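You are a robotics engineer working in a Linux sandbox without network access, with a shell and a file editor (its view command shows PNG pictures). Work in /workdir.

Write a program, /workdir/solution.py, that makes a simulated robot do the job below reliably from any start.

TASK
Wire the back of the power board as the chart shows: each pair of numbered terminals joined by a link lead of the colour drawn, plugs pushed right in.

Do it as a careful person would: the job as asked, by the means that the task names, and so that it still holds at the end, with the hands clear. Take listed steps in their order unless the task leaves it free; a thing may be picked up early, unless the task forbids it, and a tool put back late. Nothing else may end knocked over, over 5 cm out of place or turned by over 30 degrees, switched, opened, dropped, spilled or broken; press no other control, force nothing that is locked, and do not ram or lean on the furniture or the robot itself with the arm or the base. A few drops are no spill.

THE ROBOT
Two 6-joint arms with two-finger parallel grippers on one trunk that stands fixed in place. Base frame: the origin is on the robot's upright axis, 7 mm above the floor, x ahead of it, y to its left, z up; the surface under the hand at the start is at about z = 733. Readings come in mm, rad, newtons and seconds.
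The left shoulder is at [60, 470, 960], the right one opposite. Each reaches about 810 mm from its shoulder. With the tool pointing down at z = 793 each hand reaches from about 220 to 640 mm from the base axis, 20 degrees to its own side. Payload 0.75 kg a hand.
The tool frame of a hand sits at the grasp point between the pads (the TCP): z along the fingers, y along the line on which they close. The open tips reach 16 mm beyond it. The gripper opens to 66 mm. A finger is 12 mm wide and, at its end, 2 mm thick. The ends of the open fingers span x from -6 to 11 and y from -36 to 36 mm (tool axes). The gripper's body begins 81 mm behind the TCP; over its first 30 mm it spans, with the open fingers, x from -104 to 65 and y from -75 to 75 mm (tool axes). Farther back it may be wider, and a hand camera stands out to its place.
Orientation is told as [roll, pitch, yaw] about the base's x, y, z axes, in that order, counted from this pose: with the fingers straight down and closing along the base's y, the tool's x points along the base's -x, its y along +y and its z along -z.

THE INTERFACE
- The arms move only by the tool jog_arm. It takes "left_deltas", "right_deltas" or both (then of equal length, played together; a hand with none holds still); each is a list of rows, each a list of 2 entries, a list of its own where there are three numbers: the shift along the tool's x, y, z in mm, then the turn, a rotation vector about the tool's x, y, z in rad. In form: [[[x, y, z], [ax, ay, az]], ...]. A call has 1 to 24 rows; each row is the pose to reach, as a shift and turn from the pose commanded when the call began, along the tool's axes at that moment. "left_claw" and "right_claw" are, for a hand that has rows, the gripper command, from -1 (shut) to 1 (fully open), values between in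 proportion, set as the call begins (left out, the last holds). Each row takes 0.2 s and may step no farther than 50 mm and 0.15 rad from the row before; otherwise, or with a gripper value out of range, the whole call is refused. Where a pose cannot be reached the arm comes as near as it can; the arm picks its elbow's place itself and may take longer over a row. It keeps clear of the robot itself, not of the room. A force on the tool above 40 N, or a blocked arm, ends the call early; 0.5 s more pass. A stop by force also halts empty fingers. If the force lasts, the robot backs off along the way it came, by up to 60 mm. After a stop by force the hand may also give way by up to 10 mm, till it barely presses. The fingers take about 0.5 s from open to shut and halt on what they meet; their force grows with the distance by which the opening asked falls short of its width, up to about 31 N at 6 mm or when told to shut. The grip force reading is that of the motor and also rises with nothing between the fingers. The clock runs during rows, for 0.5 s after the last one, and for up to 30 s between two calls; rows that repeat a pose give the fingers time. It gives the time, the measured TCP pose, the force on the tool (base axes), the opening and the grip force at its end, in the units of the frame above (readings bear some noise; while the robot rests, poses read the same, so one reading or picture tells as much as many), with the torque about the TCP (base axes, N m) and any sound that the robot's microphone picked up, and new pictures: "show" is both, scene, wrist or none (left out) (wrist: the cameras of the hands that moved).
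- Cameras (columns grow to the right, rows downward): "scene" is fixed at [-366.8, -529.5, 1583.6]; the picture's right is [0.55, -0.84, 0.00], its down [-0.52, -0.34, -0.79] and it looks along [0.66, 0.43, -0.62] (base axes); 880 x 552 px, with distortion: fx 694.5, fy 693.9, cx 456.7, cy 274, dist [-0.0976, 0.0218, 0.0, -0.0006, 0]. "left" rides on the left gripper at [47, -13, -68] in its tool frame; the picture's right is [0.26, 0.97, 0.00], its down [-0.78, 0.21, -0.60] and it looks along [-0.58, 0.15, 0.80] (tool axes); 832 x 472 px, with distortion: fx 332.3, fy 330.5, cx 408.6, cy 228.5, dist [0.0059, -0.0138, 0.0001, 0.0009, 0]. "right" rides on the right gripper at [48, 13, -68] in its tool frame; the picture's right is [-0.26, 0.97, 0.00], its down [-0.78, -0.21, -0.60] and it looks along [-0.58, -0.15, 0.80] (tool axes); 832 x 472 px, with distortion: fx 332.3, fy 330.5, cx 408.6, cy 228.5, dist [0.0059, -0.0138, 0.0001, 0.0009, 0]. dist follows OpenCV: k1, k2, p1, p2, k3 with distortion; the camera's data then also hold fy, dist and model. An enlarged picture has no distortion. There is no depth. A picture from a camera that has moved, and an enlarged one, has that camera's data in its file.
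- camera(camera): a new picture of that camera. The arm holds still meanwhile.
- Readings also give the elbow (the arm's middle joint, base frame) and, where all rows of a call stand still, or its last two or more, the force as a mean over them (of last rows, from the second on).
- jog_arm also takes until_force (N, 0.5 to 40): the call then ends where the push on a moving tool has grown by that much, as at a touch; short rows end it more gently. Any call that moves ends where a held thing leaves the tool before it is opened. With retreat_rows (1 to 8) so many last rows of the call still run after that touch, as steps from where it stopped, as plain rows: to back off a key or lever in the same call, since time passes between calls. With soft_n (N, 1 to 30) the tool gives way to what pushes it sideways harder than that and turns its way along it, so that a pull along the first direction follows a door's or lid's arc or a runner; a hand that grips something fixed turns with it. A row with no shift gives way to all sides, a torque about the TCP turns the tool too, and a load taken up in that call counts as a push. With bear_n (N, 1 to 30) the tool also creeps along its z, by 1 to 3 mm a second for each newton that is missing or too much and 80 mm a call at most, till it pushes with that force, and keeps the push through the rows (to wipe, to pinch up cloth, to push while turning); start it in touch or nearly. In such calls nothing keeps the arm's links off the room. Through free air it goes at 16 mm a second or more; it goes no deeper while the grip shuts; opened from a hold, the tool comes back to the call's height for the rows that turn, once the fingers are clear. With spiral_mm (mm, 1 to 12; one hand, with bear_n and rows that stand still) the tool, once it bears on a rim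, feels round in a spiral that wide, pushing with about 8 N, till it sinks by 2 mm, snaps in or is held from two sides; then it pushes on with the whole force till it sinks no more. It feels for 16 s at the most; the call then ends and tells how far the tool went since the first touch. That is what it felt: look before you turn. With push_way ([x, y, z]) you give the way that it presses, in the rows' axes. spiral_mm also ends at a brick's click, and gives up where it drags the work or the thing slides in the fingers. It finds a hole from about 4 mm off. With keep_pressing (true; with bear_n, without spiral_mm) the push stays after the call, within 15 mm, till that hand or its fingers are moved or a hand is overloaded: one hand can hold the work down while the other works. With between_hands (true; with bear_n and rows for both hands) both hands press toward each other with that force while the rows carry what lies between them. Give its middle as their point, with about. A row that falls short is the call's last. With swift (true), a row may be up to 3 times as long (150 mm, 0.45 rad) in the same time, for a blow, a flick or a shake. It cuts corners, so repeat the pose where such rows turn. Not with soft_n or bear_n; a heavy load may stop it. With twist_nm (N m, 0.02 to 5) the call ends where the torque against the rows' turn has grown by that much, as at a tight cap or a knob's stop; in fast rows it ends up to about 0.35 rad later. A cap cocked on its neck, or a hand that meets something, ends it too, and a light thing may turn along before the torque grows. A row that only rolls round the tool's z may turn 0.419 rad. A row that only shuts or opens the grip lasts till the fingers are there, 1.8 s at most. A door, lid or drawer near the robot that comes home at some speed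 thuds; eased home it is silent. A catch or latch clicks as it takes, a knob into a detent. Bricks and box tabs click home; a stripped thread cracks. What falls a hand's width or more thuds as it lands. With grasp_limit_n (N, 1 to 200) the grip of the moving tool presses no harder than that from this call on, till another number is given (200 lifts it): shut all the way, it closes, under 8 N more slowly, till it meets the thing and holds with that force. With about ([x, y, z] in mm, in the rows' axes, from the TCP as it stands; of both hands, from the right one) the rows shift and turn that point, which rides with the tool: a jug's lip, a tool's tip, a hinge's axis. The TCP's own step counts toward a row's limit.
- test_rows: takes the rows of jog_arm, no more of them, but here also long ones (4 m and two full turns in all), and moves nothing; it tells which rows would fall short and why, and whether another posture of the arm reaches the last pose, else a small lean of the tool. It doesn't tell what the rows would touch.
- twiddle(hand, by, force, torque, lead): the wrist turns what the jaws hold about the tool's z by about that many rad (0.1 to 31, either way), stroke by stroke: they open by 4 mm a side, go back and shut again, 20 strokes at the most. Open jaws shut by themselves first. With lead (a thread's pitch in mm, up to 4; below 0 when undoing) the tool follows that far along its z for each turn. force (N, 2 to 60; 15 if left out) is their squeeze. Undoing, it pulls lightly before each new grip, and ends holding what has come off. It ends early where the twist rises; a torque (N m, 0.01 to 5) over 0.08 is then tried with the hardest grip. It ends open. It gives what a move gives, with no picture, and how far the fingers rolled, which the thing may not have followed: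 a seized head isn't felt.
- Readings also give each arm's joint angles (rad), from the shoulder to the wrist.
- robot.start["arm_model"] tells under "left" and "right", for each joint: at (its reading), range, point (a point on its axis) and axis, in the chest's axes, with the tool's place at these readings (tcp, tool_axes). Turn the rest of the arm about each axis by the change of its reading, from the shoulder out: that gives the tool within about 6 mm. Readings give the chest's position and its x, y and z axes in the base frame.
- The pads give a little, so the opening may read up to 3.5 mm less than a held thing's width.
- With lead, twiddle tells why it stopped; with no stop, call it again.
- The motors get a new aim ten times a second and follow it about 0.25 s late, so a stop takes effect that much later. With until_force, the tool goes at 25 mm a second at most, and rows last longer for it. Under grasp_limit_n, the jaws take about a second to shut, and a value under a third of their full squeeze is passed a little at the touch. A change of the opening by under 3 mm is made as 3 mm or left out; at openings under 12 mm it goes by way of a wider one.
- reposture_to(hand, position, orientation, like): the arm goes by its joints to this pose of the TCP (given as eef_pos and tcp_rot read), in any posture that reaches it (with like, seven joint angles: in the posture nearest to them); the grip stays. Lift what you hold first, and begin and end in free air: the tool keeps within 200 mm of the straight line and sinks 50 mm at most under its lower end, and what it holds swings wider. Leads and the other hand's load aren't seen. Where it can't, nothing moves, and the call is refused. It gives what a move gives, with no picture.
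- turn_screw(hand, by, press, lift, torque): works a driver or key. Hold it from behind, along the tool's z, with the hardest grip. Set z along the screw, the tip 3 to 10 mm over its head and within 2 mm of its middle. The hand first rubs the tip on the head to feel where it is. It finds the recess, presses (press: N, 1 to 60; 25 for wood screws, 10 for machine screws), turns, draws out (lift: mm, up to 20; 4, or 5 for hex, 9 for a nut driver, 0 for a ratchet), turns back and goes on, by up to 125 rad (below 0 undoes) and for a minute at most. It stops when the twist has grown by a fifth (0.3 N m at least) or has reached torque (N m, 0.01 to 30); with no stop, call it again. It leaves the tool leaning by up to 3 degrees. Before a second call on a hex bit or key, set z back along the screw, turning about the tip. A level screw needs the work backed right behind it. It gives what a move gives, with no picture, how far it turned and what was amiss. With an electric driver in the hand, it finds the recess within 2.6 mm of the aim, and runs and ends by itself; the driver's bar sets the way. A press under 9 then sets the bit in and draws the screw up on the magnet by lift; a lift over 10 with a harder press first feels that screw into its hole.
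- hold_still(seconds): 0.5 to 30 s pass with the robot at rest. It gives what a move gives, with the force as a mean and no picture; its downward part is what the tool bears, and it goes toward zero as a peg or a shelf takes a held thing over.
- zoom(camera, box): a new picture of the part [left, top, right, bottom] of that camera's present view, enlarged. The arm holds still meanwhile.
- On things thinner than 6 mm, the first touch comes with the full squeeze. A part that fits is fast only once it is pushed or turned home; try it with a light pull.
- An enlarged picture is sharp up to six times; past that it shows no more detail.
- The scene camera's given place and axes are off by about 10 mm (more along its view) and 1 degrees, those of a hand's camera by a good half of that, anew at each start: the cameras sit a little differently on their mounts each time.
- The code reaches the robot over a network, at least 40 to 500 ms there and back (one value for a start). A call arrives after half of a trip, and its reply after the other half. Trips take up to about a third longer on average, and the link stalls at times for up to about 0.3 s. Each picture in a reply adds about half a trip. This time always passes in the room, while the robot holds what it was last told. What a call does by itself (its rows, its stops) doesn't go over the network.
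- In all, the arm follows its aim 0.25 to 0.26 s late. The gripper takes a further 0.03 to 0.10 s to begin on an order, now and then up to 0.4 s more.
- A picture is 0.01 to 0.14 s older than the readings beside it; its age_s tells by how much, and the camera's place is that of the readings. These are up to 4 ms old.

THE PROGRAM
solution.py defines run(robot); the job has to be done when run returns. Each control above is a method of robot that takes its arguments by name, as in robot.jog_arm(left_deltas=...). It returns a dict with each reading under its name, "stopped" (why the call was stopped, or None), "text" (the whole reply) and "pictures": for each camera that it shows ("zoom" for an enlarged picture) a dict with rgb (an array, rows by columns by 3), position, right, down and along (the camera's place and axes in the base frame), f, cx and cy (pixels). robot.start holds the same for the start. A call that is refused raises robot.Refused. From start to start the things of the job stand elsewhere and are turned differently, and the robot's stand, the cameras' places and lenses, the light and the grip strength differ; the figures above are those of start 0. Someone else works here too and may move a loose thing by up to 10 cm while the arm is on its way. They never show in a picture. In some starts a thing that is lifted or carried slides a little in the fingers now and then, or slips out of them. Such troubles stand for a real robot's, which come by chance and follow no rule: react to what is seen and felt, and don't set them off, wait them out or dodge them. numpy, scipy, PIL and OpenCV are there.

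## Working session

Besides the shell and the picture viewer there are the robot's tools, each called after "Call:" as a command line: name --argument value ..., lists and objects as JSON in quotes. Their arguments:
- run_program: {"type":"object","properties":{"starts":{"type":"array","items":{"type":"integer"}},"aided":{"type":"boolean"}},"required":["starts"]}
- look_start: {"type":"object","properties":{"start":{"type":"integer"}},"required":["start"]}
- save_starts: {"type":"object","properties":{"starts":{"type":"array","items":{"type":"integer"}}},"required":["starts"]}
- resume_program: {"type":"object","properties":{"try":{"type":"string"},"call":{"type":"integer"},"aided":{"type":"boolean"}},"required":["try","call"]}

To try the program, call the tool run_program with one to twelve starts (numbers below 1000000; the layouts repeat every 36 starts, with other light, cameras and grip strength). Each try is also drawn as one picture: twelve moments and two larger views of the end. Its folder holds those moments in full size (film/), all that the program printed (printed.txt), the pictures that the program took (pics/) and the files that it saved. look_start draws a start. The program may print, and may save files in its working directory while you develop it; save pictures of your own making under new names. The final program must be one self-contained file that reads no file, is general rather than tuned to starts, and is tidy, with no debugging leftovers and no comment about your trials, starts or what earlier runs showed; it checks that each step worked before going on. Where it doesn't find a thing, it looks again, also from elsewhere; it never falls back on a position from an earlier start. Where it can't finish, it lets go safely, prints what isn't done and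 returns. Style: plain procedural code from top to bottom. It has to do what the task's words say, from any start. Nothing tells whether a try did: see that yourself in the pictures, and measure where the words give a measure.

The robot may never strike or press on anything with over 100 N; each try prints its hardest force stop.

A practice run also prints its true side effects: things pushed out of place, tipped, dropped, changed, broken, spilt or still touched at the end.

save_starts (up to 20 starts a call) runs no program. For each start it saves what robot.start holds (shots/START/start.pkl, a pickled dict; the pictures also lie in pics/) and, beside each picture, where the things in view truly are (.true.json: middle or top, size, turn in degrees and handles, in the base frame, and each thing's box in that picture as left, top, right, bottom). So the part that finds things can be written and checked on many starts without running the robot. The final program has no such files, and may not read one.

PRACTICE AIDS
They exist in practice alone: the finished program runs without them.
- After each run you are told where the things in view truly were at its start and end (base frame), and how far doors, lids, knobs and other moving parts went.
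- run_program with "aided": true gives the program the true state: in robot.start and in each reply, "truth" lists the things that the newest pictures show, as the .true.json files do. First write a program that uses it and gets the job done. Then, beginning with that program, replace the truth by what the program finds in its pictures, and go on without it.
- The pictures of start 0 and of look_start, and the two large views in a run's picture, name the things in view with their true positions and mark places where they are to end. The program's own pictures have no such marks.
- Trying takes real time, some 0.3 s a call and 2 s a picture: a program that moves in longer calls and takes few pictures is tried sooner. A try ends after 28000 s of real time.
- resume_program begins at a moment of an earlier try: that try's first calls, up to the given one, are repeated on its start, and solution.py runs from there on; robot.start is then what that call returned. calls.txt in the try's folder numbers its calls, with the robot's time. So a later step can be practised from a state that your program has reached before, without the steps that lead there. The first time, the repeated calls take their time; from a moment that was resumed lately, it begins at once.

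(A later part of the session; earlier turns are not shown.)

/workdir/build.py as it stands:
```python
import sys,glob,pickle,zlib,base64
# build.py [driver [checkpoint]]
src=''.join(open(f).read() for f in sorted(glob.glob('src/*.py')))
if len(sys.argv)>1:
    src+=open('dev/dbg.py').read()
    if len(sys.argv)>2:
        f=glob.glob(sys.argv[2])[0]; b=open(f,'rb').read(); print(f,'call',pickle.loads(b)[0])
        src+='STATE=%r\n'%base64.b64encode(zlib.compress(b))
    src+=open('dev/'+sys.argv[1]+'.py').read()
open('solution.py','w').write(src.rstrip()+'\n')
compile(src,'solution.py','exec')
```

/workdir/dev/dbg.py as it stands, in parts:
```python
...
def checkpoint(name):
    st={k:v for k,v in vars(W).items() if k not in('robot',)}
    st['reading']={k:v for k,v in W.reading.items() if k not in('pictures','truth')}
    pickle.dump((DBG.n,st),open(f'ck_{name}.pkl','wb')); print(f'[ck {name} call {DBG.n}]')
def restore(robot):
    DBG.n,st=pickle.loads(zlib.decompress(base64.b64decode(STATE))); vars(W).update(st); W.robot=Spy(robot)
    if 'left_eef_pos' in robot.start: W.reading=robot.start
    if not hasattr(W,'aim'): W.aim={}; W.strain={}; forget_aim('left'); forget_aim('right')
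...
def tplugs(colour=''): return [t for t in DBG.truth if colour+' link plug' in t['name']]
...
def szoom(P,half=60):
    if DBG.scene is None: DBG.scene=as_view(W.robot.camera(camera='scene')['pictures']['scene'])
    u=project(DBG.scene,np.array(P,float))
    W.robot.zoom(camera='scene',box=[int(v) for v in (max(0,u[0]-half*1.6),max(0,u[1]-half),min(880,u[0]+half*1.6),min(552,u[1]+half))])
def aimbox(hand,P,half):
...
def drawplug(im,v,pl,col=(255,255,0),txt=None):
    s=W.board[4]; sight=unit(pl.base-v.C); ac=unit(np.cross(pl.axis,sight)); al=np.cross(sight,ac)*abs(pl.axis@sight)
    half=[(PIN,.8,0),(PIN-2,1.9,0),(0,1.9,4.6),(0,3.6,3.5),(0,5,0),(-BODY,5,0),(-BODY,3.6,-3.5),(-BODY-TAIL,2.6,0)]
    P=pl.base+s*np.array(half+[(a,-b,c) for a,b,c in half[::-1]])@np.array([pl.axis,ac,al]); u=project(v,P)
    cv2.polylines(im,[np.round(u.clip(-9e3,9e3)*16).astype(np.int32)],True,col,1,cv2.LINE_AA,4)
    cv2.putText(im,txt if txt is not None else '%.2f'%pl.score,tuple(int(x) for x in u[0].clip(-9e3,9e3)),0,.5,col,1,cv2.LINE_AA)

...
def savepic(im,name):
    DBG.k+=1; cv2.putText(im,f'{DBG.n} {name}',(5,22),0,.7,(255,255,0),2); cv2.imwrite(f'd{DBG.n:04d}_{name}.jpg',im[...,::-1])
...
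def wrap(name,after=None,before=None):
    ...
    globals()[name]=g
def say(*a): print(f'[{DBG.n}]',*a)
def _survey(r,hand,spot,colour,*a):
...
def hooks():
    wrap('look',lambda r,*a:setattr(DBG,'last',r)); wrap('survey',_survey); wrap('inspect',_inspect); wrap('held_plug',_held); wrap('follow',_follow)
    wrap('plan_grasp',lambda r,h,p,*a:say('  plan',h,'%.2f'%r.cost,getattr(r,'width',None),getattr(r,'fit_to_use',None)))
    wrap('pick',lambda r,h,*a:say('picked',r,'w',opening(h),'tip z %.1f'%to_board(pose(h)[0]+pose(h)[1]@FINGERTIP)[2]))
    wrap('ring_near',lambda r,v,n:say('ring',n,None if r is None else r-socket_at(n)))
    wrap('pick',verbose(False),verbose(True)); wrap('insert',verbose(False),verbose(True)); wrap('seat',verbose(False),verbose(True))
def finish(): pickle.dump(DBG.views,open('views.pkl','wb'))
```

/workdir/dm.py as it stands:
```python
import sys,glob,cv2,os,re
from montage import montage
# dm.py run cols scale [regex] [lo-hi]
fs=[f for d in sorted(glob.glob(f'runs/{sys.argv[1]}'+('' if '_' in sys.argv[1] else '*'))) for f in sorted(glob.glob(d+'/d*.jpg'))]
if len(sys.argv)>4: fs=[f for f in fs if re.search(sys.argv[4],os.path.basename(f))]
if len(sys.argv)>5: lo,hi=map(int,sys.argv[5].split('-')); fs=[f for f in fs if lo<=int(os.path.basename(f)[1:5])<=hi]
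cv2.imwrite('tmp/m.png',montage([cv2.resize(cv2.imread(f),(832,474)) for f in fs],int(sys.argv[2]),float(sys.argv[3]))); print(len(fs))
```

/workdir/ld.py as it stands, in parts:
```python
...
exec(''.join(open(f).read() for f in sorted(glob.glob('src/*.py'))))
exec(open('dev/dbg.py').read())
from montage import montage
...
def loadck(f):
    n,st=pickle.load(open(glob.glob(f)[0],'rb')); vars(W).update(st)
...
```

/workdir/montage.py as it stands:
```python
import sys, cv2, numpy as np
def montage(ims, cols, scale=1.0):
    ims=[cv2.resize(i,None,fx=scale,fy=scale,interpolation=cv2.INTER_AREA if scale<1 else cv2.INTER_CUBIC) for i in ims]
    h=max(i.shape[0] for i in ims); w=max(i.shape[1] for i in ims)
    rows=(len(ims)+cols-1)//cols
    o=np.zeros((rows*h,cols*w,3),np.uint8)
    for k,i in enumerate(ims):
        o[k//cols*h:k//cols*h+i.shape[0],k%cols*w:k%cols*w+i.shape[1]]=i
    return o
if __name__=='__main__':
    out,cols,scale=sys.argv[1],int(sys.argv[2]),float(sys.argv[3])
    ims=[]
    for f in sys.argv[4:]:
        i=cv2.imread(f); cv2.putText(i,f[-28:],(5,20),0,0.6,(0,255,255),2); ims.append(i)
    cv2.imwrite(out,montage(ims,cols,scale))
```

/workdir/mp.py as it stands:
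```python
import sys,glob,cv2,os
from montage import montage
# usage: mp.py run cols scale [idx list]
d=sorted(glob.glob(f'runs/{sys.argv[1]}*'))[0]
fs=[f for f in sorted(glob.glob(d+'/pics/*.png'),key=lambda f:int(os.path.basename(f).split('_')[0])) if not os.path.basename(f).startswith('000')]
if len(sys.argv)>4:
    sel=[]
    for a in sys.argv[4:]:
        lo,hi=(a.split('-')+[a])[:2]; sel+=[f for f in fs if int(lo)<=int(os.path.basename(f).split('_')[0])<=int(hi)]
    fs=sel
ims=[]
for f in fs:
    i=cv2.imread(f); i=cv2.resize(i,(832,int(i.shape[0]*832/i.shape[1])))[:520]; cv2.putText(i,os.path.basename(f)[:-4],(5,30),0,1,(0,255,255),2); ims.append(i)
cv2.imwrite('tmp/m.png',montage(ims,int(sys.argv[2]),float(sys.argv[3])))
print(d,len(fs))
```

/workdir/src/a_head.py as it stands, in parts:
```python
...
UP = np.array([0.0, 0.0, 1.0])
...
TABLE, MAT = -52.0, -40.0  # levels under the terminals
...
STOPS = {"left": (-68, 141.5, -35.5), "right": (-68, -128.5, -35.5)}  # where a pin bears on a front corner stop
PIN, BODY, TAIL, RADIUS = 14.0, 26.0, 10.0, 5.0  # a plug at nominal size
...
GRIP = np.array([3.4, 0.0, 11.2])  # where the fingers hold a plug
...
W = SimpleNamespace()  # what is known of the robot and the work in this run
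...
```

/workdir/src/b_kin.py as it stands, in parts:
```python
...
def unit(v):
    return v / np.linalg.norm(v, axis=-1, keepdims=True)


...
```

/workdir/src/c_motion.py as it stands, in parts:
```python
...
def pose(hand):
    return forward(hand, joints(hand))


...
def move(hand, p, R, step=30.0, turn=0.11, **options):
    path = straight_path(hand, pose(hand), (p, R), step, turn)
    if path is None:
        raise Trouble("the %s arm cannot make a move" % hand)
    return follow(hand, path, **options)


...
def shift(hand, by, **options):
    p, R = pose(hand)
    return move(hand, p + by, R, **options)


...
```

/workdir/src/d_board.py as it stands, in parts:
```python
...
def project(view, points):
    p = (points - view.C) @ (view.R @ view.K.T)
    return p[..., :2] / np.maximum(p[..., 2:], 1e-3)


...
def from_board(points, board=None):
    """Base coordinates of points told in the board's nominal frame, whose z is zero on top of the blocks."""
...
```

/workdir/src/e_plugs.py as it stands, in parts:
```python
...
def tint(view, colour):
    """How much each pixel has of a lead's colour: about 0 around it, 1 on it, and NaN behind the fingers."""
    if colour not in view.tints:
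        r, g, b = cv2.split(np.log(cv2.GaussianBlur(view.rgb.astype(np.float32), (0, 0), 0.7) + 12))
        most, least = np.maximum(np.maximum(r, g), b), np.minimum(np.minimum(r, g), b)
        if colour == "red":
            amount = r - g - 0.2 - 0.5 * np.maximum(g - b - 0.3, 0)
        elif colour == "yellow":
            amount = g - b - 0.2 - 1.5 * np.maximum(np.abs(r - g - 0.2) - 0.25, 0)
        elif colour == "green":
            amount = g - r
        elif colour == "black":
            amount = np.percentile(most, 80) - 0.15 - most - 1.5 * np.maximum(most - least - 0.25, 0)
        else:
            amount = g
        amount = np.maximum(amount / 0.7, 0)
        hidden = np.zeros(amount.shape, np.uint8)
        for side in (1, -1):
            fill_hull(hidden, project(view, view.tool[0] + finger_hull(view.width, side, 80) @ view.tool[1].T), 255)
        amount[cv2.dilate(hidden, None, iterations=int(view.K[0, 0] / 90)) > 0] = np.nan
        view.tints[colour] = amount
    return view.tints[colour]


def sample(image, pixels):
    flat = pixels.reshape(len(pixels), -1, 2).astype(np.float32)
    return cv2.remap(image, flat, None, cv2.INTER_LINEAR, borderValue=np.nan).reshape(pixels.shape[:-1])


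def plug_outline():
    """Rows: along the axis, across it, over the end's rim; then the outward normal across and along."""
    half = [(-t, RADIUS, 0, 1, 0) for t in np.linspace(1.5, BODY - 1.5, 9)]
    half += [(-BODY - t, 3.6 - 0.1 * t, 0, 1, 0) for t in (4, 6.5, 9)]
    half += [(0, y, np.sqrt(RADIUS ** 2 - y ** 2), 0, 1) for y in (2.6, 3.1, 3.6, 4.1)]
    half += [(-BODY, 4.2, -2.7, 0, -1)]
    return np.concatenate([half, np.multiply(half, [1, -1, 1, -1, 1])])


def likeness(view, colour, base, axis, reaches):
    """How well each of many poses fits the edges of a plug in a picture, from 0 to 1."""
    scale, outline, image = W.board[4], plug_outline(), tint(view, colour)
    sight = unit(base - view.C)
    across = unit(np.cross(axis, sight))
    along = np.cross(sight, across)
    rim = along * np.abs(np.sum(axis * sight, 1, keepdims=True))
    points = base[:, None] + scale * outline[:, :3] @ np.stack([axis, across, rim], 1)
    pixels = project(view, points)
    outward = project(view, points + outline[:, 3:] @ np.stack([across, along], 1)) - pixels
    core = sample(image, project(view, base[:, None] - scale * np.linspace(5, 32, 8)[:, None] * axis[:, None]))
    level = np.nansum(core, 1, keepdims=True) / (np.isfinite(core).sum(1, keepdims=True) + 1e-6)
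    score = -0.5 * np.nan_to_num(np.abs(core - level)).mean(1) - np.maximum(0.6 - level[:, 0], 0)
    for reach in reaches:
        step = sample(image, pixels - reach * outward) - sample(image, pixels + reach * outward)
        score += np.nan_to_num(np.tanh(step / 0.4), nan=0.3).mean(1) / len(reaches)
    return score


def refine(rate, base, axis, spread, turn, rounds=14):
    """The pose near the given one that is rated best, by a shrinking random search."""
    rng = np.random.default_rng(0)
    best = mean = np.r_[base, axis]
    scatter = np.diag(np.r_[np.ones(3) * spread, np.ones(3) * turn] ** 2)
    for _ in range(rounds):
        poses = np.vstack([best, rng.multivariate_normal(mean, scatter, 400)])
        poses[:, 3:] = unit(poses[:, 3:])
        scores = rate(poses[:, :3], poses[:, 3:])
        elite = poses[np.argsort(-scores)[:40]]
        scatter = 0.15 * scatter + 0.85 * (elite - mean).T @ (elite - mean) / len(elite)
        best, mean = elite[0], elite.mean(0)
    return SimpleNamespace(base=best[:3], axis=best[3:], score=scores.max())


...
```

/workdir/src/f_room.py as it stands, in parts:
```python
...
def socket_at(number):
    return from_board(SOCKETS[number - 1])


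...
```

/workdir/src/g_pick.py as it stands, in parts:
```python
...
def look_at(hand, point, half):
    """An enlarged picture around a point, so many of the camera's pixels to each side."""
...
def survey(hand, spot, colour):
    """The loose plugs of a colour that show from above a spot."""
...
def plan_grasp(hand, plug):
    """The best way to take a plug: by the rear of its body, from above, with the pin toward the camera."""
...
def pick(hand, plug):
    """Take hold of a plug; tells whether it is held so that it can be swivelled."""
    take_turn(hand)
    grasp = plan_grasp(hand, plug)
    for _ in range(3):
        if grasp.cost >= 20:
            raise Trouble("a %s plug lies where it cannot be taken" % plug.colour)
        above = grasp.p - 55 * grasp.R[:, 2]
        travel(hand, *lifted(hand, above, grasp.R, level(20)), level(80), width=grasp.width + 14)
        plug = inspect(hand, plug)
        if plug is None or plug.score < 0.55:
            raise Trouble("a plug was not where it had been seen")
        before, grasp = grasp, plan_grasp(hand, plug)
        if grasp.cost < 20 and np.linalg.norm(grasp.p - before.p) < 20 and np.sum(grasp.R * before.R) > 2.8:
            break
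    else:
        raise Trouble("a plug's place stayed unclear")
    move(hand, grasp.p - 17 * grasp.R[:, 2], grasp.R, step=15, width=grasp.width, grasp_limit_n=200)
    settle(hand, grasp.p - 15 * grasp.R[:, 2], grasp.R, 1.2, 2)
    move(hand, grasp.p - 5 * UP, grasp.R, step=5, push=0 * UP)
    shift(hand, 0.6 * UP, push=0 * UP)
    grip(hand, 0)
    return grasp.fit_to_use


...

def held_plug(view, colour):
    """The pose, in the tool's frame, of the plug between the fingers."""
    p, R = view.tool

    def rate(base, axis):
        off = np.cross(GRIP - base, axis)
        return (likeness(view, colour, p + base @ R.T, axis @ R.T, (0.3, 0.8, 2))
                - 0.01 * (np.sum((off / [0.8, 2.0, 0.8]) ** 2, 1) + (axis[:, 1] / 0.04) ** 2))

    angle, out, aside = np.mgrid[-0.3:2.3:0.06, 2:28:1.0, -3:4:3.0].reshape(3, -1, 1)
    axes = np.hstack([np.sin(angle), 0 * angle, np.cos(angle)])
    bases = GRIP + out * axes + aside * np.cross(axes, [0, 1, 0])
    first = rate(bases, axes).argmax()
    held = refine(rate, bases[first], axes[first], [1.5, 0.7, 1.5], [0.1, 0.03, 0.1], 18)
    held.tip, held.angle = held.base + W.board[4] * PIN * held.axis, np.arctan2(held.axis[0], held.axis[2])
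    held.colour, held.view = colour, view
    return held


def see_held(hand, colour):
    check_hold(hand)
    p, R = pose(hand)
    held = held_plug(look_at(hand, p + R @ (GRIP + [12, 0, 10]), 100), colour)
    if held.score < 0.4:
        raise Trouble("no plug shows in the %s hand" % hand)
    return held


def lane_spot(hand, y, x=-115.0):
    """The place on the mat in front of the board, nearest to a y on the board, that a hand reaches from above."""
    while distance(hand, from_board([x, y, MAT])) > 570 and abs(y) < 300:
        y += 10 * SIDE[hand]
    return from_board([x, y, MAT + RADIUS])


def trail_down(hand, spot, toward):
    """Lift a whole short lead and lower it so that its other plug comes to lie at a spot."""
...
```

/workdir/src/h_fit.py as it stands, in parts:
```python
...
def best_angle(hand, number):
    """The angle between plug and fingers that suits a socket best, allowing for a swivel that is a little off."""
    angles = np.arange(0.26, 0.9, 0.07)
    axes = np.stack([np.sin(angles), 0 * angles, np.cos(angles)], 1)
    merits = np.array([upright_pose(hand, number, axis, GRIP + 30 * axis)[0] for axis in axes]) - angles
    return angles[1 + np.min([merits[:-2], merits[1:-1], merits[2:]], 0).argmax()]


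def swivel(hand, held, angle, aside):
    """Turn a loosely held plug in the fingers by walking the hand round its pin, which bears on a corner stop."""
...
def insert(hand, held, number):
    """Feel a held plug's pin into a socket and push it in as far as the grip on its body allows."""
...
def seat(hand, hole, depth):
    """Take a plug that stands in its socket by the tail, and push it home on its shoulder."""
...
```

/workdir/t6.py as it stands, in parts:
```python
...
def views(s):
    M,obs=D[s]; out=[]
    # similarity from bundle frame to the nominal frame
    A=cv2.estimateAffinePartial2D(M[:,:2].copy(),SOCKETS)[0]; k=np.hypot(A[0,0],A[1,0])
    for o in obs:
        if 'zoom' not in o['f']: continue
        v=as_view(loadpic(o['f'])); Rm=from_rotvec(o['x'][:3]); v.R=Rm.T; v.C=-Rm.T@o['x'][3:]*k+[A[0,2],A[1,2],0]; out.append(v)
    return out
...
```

Call:
resume_program --try "023_start3" --call 49 --aided true

```text
start 3: the program ran to its end; ended at 191 s after 65 calls; force stops 0; side effects: pw red1 b is still touched; picture: runs/025_start3/film.png
truly, at the start (base frame, mm): yellow link lead middle [607.0, 560.0, 743.0]; yellow link plug middle [545.0, 600.0, 746.0], turned 67.0 degrees; yellow link plug middle [531.0, 588.0, 746.0], turned 66.0 degrees; green link lead middle [437.0, 401.0, 754.0]; green link plug middle [344.0, 421.0, 757.0], turned 94.0 degrees; green link plug middle [312.0, 407.0, 757.0], turned 101.0 degrees; red link lead middle [366.0, 360.0, 755.0]; red link plug middle [294.0, 328.0, 757.0], turned 137.0 degrees; red link plug middle [325.0, 320.0, 757.0], turned 98.0 degrees; black link lead middle [475.0, 285.0, 754.0]; black link plug middle [354.0, 282.0, 757.0], turned 97.0 degrees; black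 link plug middle [383.0, 239.0, 757.0], turned 120.0 degrees; yellow link lead middle [668.0, -512.0, 743.0]; yellow link plug middle [608.0, -467.0, 746.0], turned 83.0 degrees; yellow link plug middle [578.0, -526.0, 746.0], turned 88.0 degrees; black link lead middle [444.0, -171.0, 754.0]
truly, at the end (base frame, mm): yellow link lead middle [607.0, 560.0, 743.0]; yellow link plug middle [545.0, 600.0, 746.0], turned 67.0 degrees; yellow link plug middle [531.0, 588.0, 746.0], turned 66.0 degrees; green link lead middle [437.0, 401.0, 754.0]; green link plug middle [344.0, 421.0, 757.0], turned 95.0 degrees; green link plug middle [312.0, 407.0, 757.0], turned 101.0 degrees; red link lead middle [453.0, 54.0, 822.0]; red link plug middle [380.0, 66.0, 764.0], turned -126.0 degrees; red link plug middle [469.0, 118.0, 813.0], turned 57.0 degrees; black link lead middle [475.0, 285.0, 754.0]; black link plug middle [354.0, 282.0, 757.0], turned 97.0 degrees; black link plug middle [383.0, 239.0, 757.0], turned 120.0 degrees; yellow link lead middle [668.0, -512.0, 743.0]; yellow link plug middle [608.0, -467.0, 746.0], turned 83.0 degrees; yellow link plug middle [578.0, -526.0, 746.0], turned 88.0 degrees; black link lead middle [444.0, -171.0, 754.0]
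s [-0.55 -1.15 -0.79] push None F [-2.0, 2.4, 2.3] w 8.1
[95]    at [18.33 72.25  6.81] miss [ 0.18 -1.12  2.32] push [-0.  -0.  -1.5] F [-3.4, 1.9, 7.0] w 8.1
[96]    at [19.02 72.27 11.99] miss [ 0.72  0.05 -0.  ] push [0. 0. 0.] F [1.0, -0.3, -5.3] w 8.1
[97]    at [15.89 70.82 11.5 ] miss [-0.22 -1.37  0.5 ] push None F [5.8, -5.2, -2.4] w 8.1
[98]    at [14.57 72.32  6.74] miss [-1.58  0.09  2.25] push [-0.  -0.  -1.5] F [-6.0, 5.2, 8.4] w 8.1
[99]    at [15.84 72.14 12.5 ] miss [ 1.25 -0.12  0.51] push [0. 0. 0.] F [0.4, -0.2, -4.3] w 8.1
[100]    at [16.84 72.53 12.69] miss [-0.32 -1.13  1.7 ] push None F [-4.8, 4.9, 0.2] w 8.1
[101]    at [16.66 73.54  6.64] miss [-0.53 -0.13  2.15] push [-0.  -0.  -1.5] F [-1.2, 0.2, 7.4] w 8.1
[102]    at [17.3  74.19 14.01] miss [0.6  0.67 2.02] push [0. 0. 0.] F [2.7, -1.1, -4.3] w 8.1
[103]    at [17.6  73.5  11.52] miss [1.17 2.1  0.53] push None F [-2.9, 2.6, 0.8] w 8.1
[104]    at [18.32 73.02  6.47] miss [1.89 1.65 1.98] push [-0.  -0.  -1.5] F [-1.4, 2.7, 7.5] w 8.1
[105]    at [18.3  73.56 10.63] miss [-0.07  0.53 -1.36] push [0. 0. 0.] F [0.2, -1.1, -5.1] w 8.1
[106]    at [17.01 71.44 10.83] miss [ 0.63  0.03 -0.16] push None F [4.0, -3.8, -1.1] w 8.1
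[107]    at [18.64 71.5   5.99] miss [2.26 0.14 1.5 ] push [-0.  -0.  -1.5] F [1.0, -0.2, 9.7] w 8.1
[108]    at [19.66 70.63  5.59] miss [ 0.99 -0.82  2.62] push [-0. -0. -4.] F [-5.6, 3.6, 11.3] w 8.1
[109]    at [20.2  69.78  5.28] miss [ 1.55 -1.66  2.71] push [-0. -0. -8.] F [4.0, -4.1, 15.2] w 8.1
[110]    at [20.22 70.06  5.24] miss [ 1.57 -1.37  3.  ] push [ -0.  -0. -12.] F [3.4, -3.2, 18.6] w 8.1
[111]    at [20.18 70.    5.26] miss [ 1.54 -1.44  3.05] push [ -0.  -0. -14.] F [3.6, -2.6, 19.5] w 8.1
[112]    at [20.22 70.03  5.26] miss [ 1.57 -1.41  3.04] push [ -0.  -0. -16.] F [4.7, -4.1, 20.9] w 8.1
[113]    at [20.1  69.99  5.27] miss [ 1.45 -1.45  3.05] push [ -0.  -0. -18.] F [2.7, -1.7, 21.8] w 8.1
[114]    at [20.1  69.89  5.27] miss [ 0.  -0.1 -0. ] push [0. 0. 0.] F [-1.4, -0.4, 7.3] w 8.1
Traceback (most recent call last):
  File "solution.py", line 1187, in run
    seat(h,*insert(h,held,n)); W.fitted[n]=c; savepic(look_at(h,socket_at(n),80).rgb.copy(),'seated'); szoom(socket_at(n),60); checkpoint('in%d'%n)
            ~~~~~~^^^^^^^^^^
  File "solution.py", line 1147, in g
    r=f(*a,**k)
  File "solution.py", line 1040, in insert
    raise Trouble("the pin jammed in socket %d" % number)
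<run_path>.Trouble: the pin jammed in socket 4
```

```bash
cd /workdir && python3 dm.py 025 2 0.85 held; head -48 runs/025_start3/printed.txt | cut -c1-170; cp tmp/m.png tmp/m1.png; python3 mp.py 025 1 0.8 63-65; ls runs/025_start3/pics | tail
```

```text
3
[51] survey left red [-90. 300. -40.] [([-168.0, 292.0], 0.95), ([-139.0, 290.0], 0.92)]
[51]   plan left 1.33 20 True
[51]   plan left 0.00 20 True
[51]   plan left 0.00 20 True
[52]    at [-125.65  277.52   -2.01] miss [-1.95 -0.92  0.09] push None F [1.3, -0.7, 2.2] w 34.0
[53] inspect [-138.45  290.21  -34.89] [-0.99 -0.14 -0.  ] 0.93 moved [ 0.69  0.69 -0.1 ]
[53]   plan left 0.00 20 True
[54]    at [-123.06  278.33  -40.88] miss [-0.07 -0.71 -0.68] push None F [1.3, -0.6, 2.9] w 20.0
[55]    at [-122.61  278.66  -42.34] miss [ 0.37 -0.36 -0.14] push None F [0.5, -0.4, 2.3] w 20.0
[56]    at [-121.43  278.95  -56.35] miss [ 1.54 -0.05  5.85] push [0. 0. 0.] F [-4.2, 2.1, 29.9] w 20.7
[57]    at [-121.67  278.86  -56.11] miss [-0.24 -0.09 -0.37] push [0. 0. 0.] F [3.8, -1.6, -2.1] w 20.0
[58] picked True w 8.1 tip z -38.5
[65] held angle 90 y -0.4 out 18.1 tip [34.94  0.13 12.56] 0.51 w 8.1 world y45 t89 truth[345.0, 178.0, 890.0] y44.0 t90
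[65] angle 18.907607239317166
[ck held4 call 65]
[66]    at [-98.26 100.28 -14.59] miss [-1.67  0.64  2.93] push None F [-0.3, -0.6, 2.0] w 8.1
[67]    at [-71.21  96.82 -28.64] miss [ 1.95 -2.12  0.35] push None F [-4.3, 2.4, 1.4] w 8.1
[68]    at [-70.26  96.88 -36.91] miss [ 0.57 -1.69 -0.28] push None F [-2.4, 2.1, 3.3] w 8.1
[69]    at [-70.6   98.2  -37.72] miss [ 0.18 -0.39 -1.09] push None F [3.5, -2.2, -5.5] w 8.1
[71]    at [-69.09 131.93 -28.02] miss [-2.3  -4.38  0.64] push [0. 0. 0.] F [4.1, -4.2, -3.9] w 8.9
[73]    at [-67.11 129.58 -28.74] miss [ 0.59 -0.74 -0.08] push [0. 0. 0.] F [-3.9, 3.3, 2.4] w 8.1
[74]    at [-96.62 130.28  13.59] miss [-1.36 -1.59 -0.65] push None F [4.3, -3.0, -4.4] w 8.1
[75] held angle 22 y 0.6 out 20.8 tip [15.55  0.65 43.23] 0.59 w 8.1 world y-121 t19 truth[350.0, 178.0, 819.0] y1.0 t18
[ck piv4 call 75]
[76]    at [17.82 75.27 40.43] miss [1.25 2.43 0.72] push None F [-5.2, 4.1, 0.7] w 8.1
[77]    at [16.36 75.21 20.68] miss [-0.21  2.32 -1.03] push None F [1.4, -0.2, 2.2] w 8.1
[78] held angle 20 y 1.5 out 21.3 tip [14.75  1.03 43.93] 0.57 w 8.1 world y-104 t2 truth[467.0, 122.0, 827.0] y58.0 t8
[78] ring 4 [0.39 0.19 0.  ]
[79]    at [10.11 78.03 13.23] miss [-1.1   0.05 -1.84] push None F [6.3, -4.3, -2.1] w 8.1
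[80]    at [10.63 78.19  7.99] miss [-0.58  0.23  2.93] push [0. 0. 0.] F [-5.6, 3.9, 9.7] w 8.1
[81]    at [11.19 78.12 11.48] miss [ 0.55 -0.06 -0.51] push [0. 0. 0.] F [0.9, -0.5, -5.4] w 8.1
[82]    at [18.07 72.09 12.22] miss [ 0.67 -0.29  1.23] push None F [-4.3, 4.8, 1.1] w 8.1
[83]    at [20.02 70.82  7.41] miss [ 2.65 -1.51  2.92] push [-0.  -0.  -1.5] F [0.4, 0.3, 9.8] w 8.1
[84]    at [18.67 70.67 10.91] miss [-1.44 -0.16 -1.09] push [0. 0. 0.] F [-0.2, -0.4, -3.4] w 8.1
[85]    at [16.92 72.67 10.52] miss [-0.49  0.26 -0.47] push None F [5.6, -5.5, -2.3] w 8.1
[86]    at [19.01 70.8   7.24] miss [ 1.65 -1.55  2.75] push [-0.  -0.  -1.5] F [-4.8, 4.5, 5.9] w 8.1
[87]    at [18.38 71.35 10.3 ] miss [-0.7   0.58 -1.69] push [0. 0. 0.] F [0.9, -0.4, -5.4] w 8.1
[88]    at [17.12 72.69  9.69] miss [-0.29  0.29 -1.3 ] push None F [6.7, -4.6, -2.4] w 8.1
[89]    at [17.75 71.61  7.15] miss [ 0.37 -0.78  2.66] push [-0.  -0.  -1.5] F [-4.2, 3.1, 9.3] w 8.1
[90]    at [17.82 71.22 10.88] miss [ 0.05 -0.35 -1.11] push [0. 0. 0.] F [0.2, -0.3, -4.6] w 8.1
[91]    at [16.9  72.38 10.79] miss [-0.26 -0.53 -0.2 ] push None F [5.5, -4.6, -3.7] w 8.1
[92]    at [17.12 72.69  6.73] miss [-0.05 -0.21  2.24] push [-0.  -0.  -1.5] F [-3.3, 3.2, 8.0] w 8.1
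[93]    at [17.29 72.57 12.48] miss [ 0.14 -0.09  0.49] push [0. 0. 0.] F [0.7, -1.5, -4.1] w 8.1
[94]    at [17.6  72.25 10.2 ] miss [-0.55 -1.15 -0.79] push None F [-2.0, 2.4, 2.3] w 8.1
[95]    at [18.33 72.25  6.81] miss [ 0.18 -1.12  2.32] push [-0.  -0.  -1.5] F [-3.4, 1.9, 7.0] w 8.1
[96]    at [19.02 72.27 11.99] miss [ 0.72  0.05 -0.  ] push [0. 0. 0.] F [1.0, -0.3, -5.3] w 8.1
[97]    at [15.89 70.82 11.5 ] miss [-0.22 -1.37  0.5 ] push None F [5.8, -5.2, -2.4] w 8.1
[98]    at [14.57 72.32  6.74] miss [-1.58  0.09  2.25] push [-0.  -0.  -1.5] F [-6.0, 5.2, 8.4] w 8.1
082_scene.json
082_scene.png
083_zoom.json
083_zoom.png
084_zoom.json
084_zoom.png
096_zoom.json
096_zoom.png
100_zoom.json
100_zoom.pngTraceback (most recent call last):
  File "/workdir/mp.py", line 14, in <module>
    cv2.imwrite('tmp/m.png',montage(ims,int(sys.argv[2]),float(sys.argv[3])))
                            ~~~~~~~^^^^^^^^^^^^^^^^^^^^^^^^^^^^^^^^^^^^^^^^^
  File "/workdir/montage.py", line 4, in montage
    h=max(i.shape[0] for i in ims); w=max(i.shape[1] for i in ims)
ValueError: max() iterable argument is empty
```

View /workdir/tmp/m1.png

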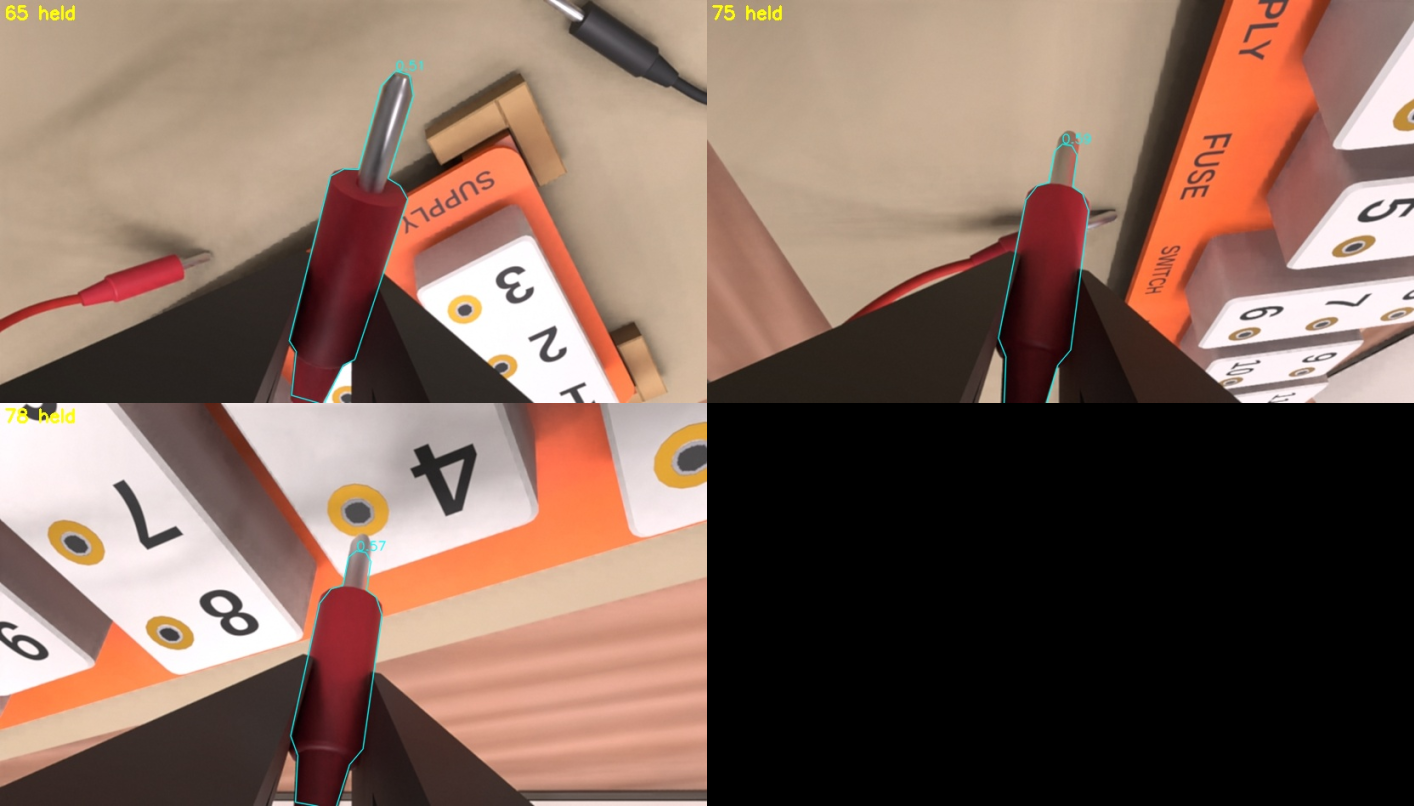

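```bash
cd /workdir && cat >> ld.py <<'EOF'
def loadviews(d):
    out=pickle.load(open(d+'/views.pkl','rb'))
    for o in out: o[2].rgb=cv2.imdecode(o[2].rgb,1); o[2].tints={}
    return out
EOF
cat > t25.py <<'EOF'
exec(open('ld.py').read())
d='runs/025_start3'; loadck(d+'/ck_piv4.pkl'); o=[x for x in loadviews(d) if x[1]=='held']; ims=[]
for x in o:
    v=x[2]; h=held_plug(v,'red'); p,R=v.tool; b=p+R@h.base; a=R@h.axis; sight=unit(b-v.C); ac=unit(np.cross(a,sight)); al=np.cross(sight,ac)
    if h.angle>1: al=a
    T,Y=np.mgrid[18:-20:-.05,-9:9:.05]; u=project(v,b+W.board[4]*(T[...,None]*al+Y[...,None]*ac)).astype(np.float32); im=cv2.remap(v.rgb,u,None,cv2.INTER_CUBIC)
    for t in range(-18,18,2): im[int((18-t)*20),:20]=255; cv2.putText(im,str(t),(22,int((18-t)*20)+4),0,.4,(255,255,0))
    for y in(-5,-2,2,5): im[::6,int((y+9)*20)]=(0,255,0)
    ims.append(im[...,::-1])
cv2.imwrite('tmp/m.png',montage(ims,3,1))
EOF
python3 t25.py
```

```text
(no output)
```

View /workdir/tmp/m.png

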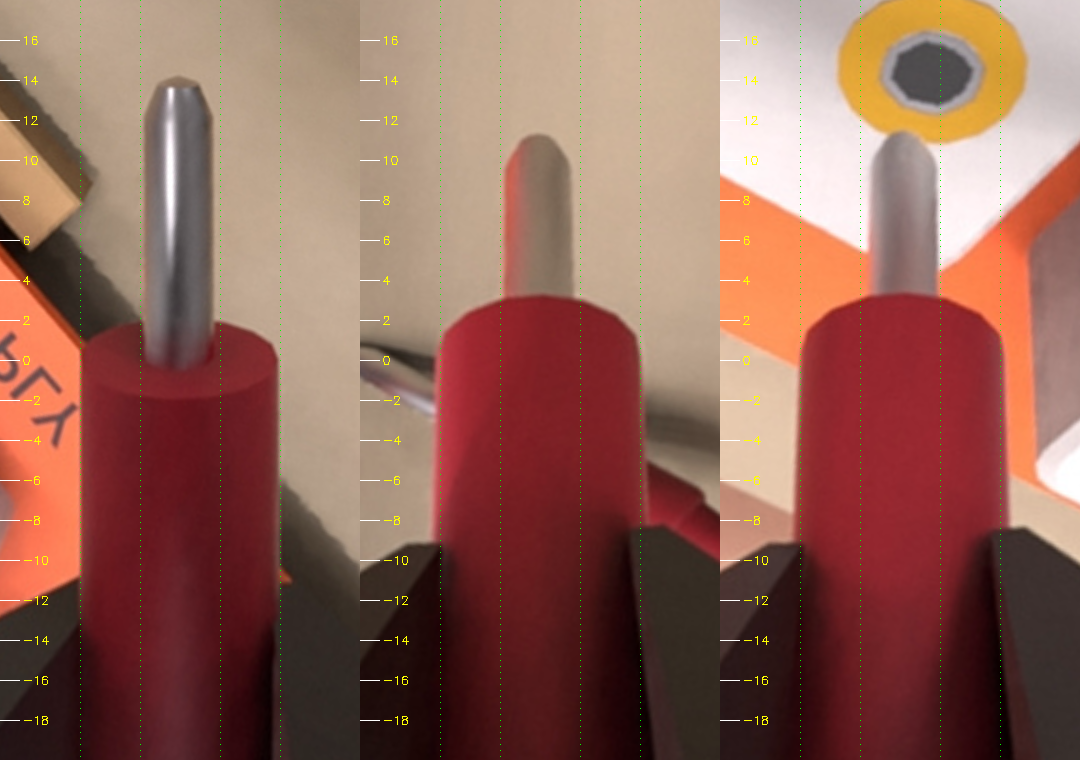

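```bash
cd /workdir && python3 - <<'EOF'
s=open('src/e_plugs.py').read()
a=s.index("def sample("); b=s.index("def refine(")
s=s[:a]+'''def sample(image, pixels):
    return cv2.remap(image, pixels.astype(np.float32), None, cv2.INTER_LINEAR, borderValue=(np.nan,) * 3)


def outline(view, base, axis, half):
    """Pixels on the outlines of many plugs, and outward steps of a millimetre from them.

    Each row of `half` tells a point of one half: how far along the axis, the radius there, and the angle from the
    flank round that circle toward the pin.
    """
    out, radius, angle = np.concatenate([half, np.multiply(half, [1, 1, -1]) + [0, 0, np.pi]]).T
    sight = unit(base - view.C)
    across = unit(np.cross(axis, sight))
    along = np.cross(sight, across)
    slant = np.abs(np.sum(axis * sight, 1, keepdims=True))
    places = W.board[4] * np.stack([out, radius * np.cos(angle), radius * np.sin(angle)], 1)
    points = base[:, None] + places @ np.stack([axis, across, slant * along], 1)
    normals = np.stack([np.cos(angle), np.sin(angle)], 1) @ np.stack([(slant + 0.05) * across, along], 1)
    pixels = project(view, points)
    return pixels, project(view, points + unit(normals)) - pixels


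def likeness(view, colour, base, axis, reaches):
    """How well each of many poses fits the coloured body and tail of a plug in a picture, up to 1."""
    half = [(-t, RADIUS, 0) for t in np.linspace(1.5, BODY - 1.5, 9)] + [(0, RADIUS, a) for a in (0.6, 0.75, 0.9, 1.05)]
    half += [(-BODY, RADIUS, -0.55)] + [(-BODY - t, 3.6 - 0.1 * t, 0) for t in (4, 6.5, 9)]
    image, (pixels, outward) = tint(view, colour), outline(view, base, axis, half)
    core = sample(image, project(view, base[:, None] - W.board[4] * np.linspace(5, 32, 8)[:, None] * axis[:, None]))
    mean = np.nansum(core, 1, keepdims=True) / (np.isfinite(core).sum(1, keepdims=True) + 1e-6)
    score = -0.5 * np.nan_to_num(np.abs(core - mean)).mean(1) - np.maximum(0.6 - mean[:, 0], 0)
    for reach in reaches:
        step = sample(image, pixels - reach * outward) - sample(image, pixels + reach * outward)
        score += np.nan_to_num(np.tanh(step / 0.4), nan=0.3).mean(1) / len(reaches)
    return score


def sharpness(view, base, axis):
    """How exactly the outlines of many plugs' pins and front ends run along edges of any colour, up to 1."""
    if "light" not in view.tints:
        view.tints["light"] = np.log(cv2.GaussianBlur(view.rgb.astype(np.float32), (0, 0), 0.8) + 60)
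    half = [(-t, RADIUS, 0) for t in (1, 3, 5, 7)] + [(0, RADIUS, a) for a in (0.3, 0.6, 0.85, 1.1)]
    half += [(t, 1.75, 0) for t in (7.5, 9, 10.5, 12)] + [(PIN - 1, 1.45, 0.3)] + [(PIN, 1.1, a) for a in (0.5, 0.9, 1.35)]
    pixels, outward = outline(view, base, axis, half)
    colours = [sample(view.tints["light"], pixels + reach * outward) for reach in (-0.9, -0.3, 0.3, 0.9)]
    steps = np.linalg.norm(np.diff(colours, axis=0), axis=-1)
    return np.nan_to_num(steps[1] / (steps.sum(0) + 0.06)).mean(1)


'''+s[b:]
s=s.replace('''        elif colour == "black":
            amount = np''','''        else:
            amount = np''').replace('''        else:
            amount = g
''','')
open('src/e_plugs.py','w').write(s)
s=open('src/g_pick.py').read()
a=s.index("def held_plug("); b=s.index("def see_held(")
s=s[:a]+'''def held_plug(view, colour):
    """The pose, in the tool's frame, of the plug between the fingers."""
    p, R = view.tool

    def rough(base, axis):
        off = np.cross(GRIP - base, axis)
        return (likeness(view, colour, p + base @ R.T, axis @ R.T, (0.6, 2))
                - 0.004 * (np.sum((off / [0.7, 1.5, 0.7]) ** 2, 1) + (axis[:, 1] / 0.04) ** 2))

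    def exact(base, axis):
        return rough(base, axis) + sharpness(view, p + base @ R.T, axis @ R.T)

    angle, out, aside = np.mgrid[0.1:2.2:0.06, 2:28:1.0, -3:4:3.0].reshape(3, -1, 1)
    axes = np.hstack([np.sin(angle), 0 * angle, np.cos(angle)])
    bases = GRIP + out * axes + aside * np.cross(axes, [0, 1, 0])
    first = rough(bases, axes).argmax()
    held = refine(exact, bases[first], axes[first], [1.0, 0.6, 1.0], [0.05, 0.03, 0.05], 8)

    # The pin's foreshortening tells the angle best: swing the plug about the rim of its front end.
    sight = unit(held.base - R.T @ (view.C - p))
    across = unit(np.cross(held.axis, sight))
    turn = np.linspace(-0.35, 0.35, 141)[:, None]
    axes = np.cos(turn) * held.axis + np.sin(turn) * np.cross(across, held.axis)
    bases = held.base - 3.8 * (np.abs(axes @ sight) - abs(held.axis @ sight))[:, None] * np.cross(sight, across)
    first = sharpness(view, p + bases @ R.T, axes @ R.T).argmax()
    held = max(refine(exact, bases[first], axes[first], 0.5, 0.02), refine(exact, held.base, held.axis, 0.3, 0.02, 8),
               key=lambda fit: fit.score)
    held.tip, held.angle = held.base + W.board[4] * PIN * held.axis, np.arctan2(held.axis[0], held.axis[2])
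    held.colour, held.view = colour, view
    return held


'''+s[b:]
s=s.replace("held.score < 0.4","held.score < 0.7")
s=s.replace('''    move(hand, grasp.p - 5 * UP, grasp.R, step=5, push=0 * UP)
''','''    for depth in (0, 3, 6, 8):
        move(hand, grasp.p - depth * UP, grasp.R, step=4, push=0 * UP)
        if (pose(hand)[0] - grasp.p)[2] + depth > 2.2:
            break
''')
open('src/g_pick.py','w').write(s)
s=open('dev/dbg.py').read()
s=s.replace("half=[(PIN,.8,0),(PIN-2,1.9,0),(0,1.9,4.6)","half=[(PIN,.4,1),(PIN,1.1,0),(PIN-2,1.75,0),(0,1.75,4.6)").replace("tuple(int(x) for x in u[0].clip(-9e3,9e3))","tuple(int(x) for x in u[0].clip(-9e3,9e3)+[14,0])")
open('dev/dbg.py','w').write(s)
EOF
cat > t26.py <<'EOF'
exec(open('ld.py').read())
ims=[]
for d in sorted(sum([glob.glob('runs/'+a+'*') for a in sys.argv[1:]],[])):
  loadck(d+'/ck_*.pkl')
  for x in loadviews(d):
    if x[1]!='held': continue
    v=x[2]; c=x[4]['colour']; t0=time.time(); r=held_plug(v,c); p,R=v.tool; a=R@r.axis
    ts=[t for t in x[3] if c+' link plug' in t['name']]; t=min(ts,key=lambda t:np.linalg.norm(t['centre']-p)) if ts else {}
    print(d[5:],x[4]['n'],c,'angle %.1f y %.1f out %.1f'%(np.degrees(r.angle),np.degrees(r.axis[1]),(r.base-GRIP)@r.axis),'off',np.cross(GRIP-r.base,r.axis),'tip',r.tip,'%.2f %.2f'%(r.score,sharpness(v,(p+R@r.base)[None],a[None])[0]),'tilt %.1f'%np.degrees(np.arccos(-a[2])),t.get('tilt'),'%.1fs'%(time.time()-t0))
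    im=v.rgb.copy(); drawplug(im,v,SimpleNamespace(base=p+R@r.base,axis=a,score=r.score),(0,255,255)); cv2.putText(im,d[9:]+' %d'%x[4]['n'],(300,50),0,.6,(255,255,0),2); ims.append(im[30:400,291:541,::-1])
cv2.imwrite('tmp/m.png',montage(ims[:40],min(len(ims),8),.75))
EOF
python3 t26.py 025
```

```text
025_start3 65 red angle 90.2 y 0.1 out 17.6 off [ 0.01 -2.46  0.37] tip [34.41  0.43 13.54] 1.18 0.68 tilt 89.9 90 0.1s
025_start3 75 red angle 28.9 y 0.4 out 19.3 off [-0.18 -1.27  0.11] tip [18.1   0.43 40.43] 1.29 0.74 tilt 17.6 18 0.1s
025_start3 78 red angle 28.3 y -0.1 out 20.5 off [-0.41 -2.27  0.22] tip [17.47  0.41 42.13] 1.27 0.74 tilt 6.7 8 0.1s
```

```bash
cd /workdir && cat > dev/e15.py <<'EOF'
def run(robot):
    restore(robot); hooks(); W.fitted={}; h='left'; c='red'; DBG.film=False
    def film(*a):
        if DBG.film: szoom(from_board([-100,80,80]),90); say(pose(h)[0],[(t['centre'],t.get('tilt')) for t in tplugs(c)])
    wrap('check_hold',film)
    try:
        spot=from_board([-90,300,MAT])
        for first,n in((True,4),(False,1)):
            plugs=survey(h,spot,c); plug=min(plugs,key=lambda p:plan_grasp(h,p).cost-10*p.score)
            pick(h,plug)
            if first:
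                DBG.film=True; spot=lane_spot(h,60); trail_down(h,spot,from_board(STOPS[h])); DBG.film=False
            else: shift(h,40*UP)
            held=see_held(h,c); a=best_angle(h,n); say('angle',np.degrees(a)); checkpoint('held%d'%n)
            swivel(h,held,a,0); held=see_held(h,c); checkpoint('piv%d'%n)
            seat(h,*insert(h,held,n)); W.fitted[n]=c; savepic(look_at(h,socket_at(n),80).rgb.copy(),'seated'); szoom(socket_at(n),60); checkpoint('in%d'%n)
    except Exception: traceback.print_exc(file=__import__('sys').stdout)
    finish()
EOF
python3 - <<'EOF'
s=open('dev/dbg.py').read()
s=s.replace("    W.robot.zoom(camera='scene',box=[int(v) for v in (max(0,u[0]-half*1.6),max(0,u[1]-half),min(880,u[0]+half*1.6),min(552,u[1]+half))])","    r=W.robot.zoom(camera='scene',box=[int(v) for v in (max(0,u[0]-half*1.75),max(0,u[1]-half),min(880,u[0]+half*1.75),min(552,u[1]+half))]); savepic((r['pictures']['zoom']['rgb']*1.4).clip(0,255).astype(np.uint8),'scene')")
# log goes to a file so that the tool's reply stays short
s=s.replace("def say(*a): print(f'[{DBG.n}]',*a)","def say(*a): print(f'[{DBG.n}]',*a,file=open('say.txt','a'))")
s=s.replace("print(f'[ck {name} call {DBG.n}]')","say('ck',name)")
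open('dev/dbg.py','w').write(s)
EOF
python3 build.py e15 runs/023_start3/ck_cal.pkl
```

```text
runs/023_start3/ck_cal.pkl call 49
```

Call:
resume_program --try "023_start3" --call 49 --aided true

```text
start 3: the program ran to its end; ended at 262 s after 112 calls; force stops 0; side effects: none; picture: runs/026_start3/film.png
truly, at the start (base frame, mm): yellow link lead middle [607.0, 560.0, 743.0]; yellow link plug middle [545.0, 600.0, 746.0], turned 67.0 degrees; yellow link plug middle [531.0, 588.0, 746.0], turned 66.0 degrees; green link lead middle [437.0, 401.0, 754.0]; green link plug middle [344.0, 421.0, 757.0], turned 94.0 degrees; green link plug middle [312.0, 407.0, 757.0], turned 101.0 degrees; red link lead middle [366.0, 360.0, 755.0]; red link plug middle [294.0, 328.0, 757.0], turned 137.0 degrees; red link plug middle [325.0, 320.0, 757.0], turned 98.0 degrees; black link lead middle [475.0, 285.0, 754.0]; black link plug middle [354.0, 282.0, 757.0], turned 97.0 degrees; black link plug middle [383.0, 239.0, 757.0], turned 120.0 degrees; yellow link lead middle [668.0, -512.0, 743.0]; yellow link plug middle [608.0, -467.0, 746.0], turned 83.0 degrees; yellow link plug middle [578.0, -526.0, 746.0], turned 88.0 degrees; black link lead middle [444.0, -171.0, 754.0]
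truly, at the end (base frame, mm): yellow link lead middle [607.0, 560.0, 743.0]; yellow link plug middle [545.0, 600.0, 746.0], turned 67.0 degrees; yellow link plug middle [531.0, 588.0, 746.0], turned 66.0 degrees; green link lead middle [437.0, 401.0, 754.0]; green link plug middle [343.0, 421.0, 757.0], turned 95.0 degrees; green link plug middle [312.0, 407.0, 757.0], turned 101.0 degrees; red link lead middle [461.0, 137.0, 835.0]; red link plug middle [478.0, 171.0, 802.0], turned -47.0 degrees; red link plug middle [467.0, 119.0, 801.0], turned 59.0 degrees; black link lead middle [475.0, 285.0, 754.0]; black link plug middle [354.0, 282.0, 757.0], turned 97.0 degrees; black link plug middle [383.0, 239.0, 757.0], turned 120.0 degrees; yellow link lead middle [668.0, -512.0, 743.0]; yellow link plug middle [608.0, -467.0, 746.0], turned 83.0 degrees; yellow link plug middle [578.0, -526.0, 746.0], turned 88.0 degrees; black link lead middle [444.0, -171.0, 754.0]
```

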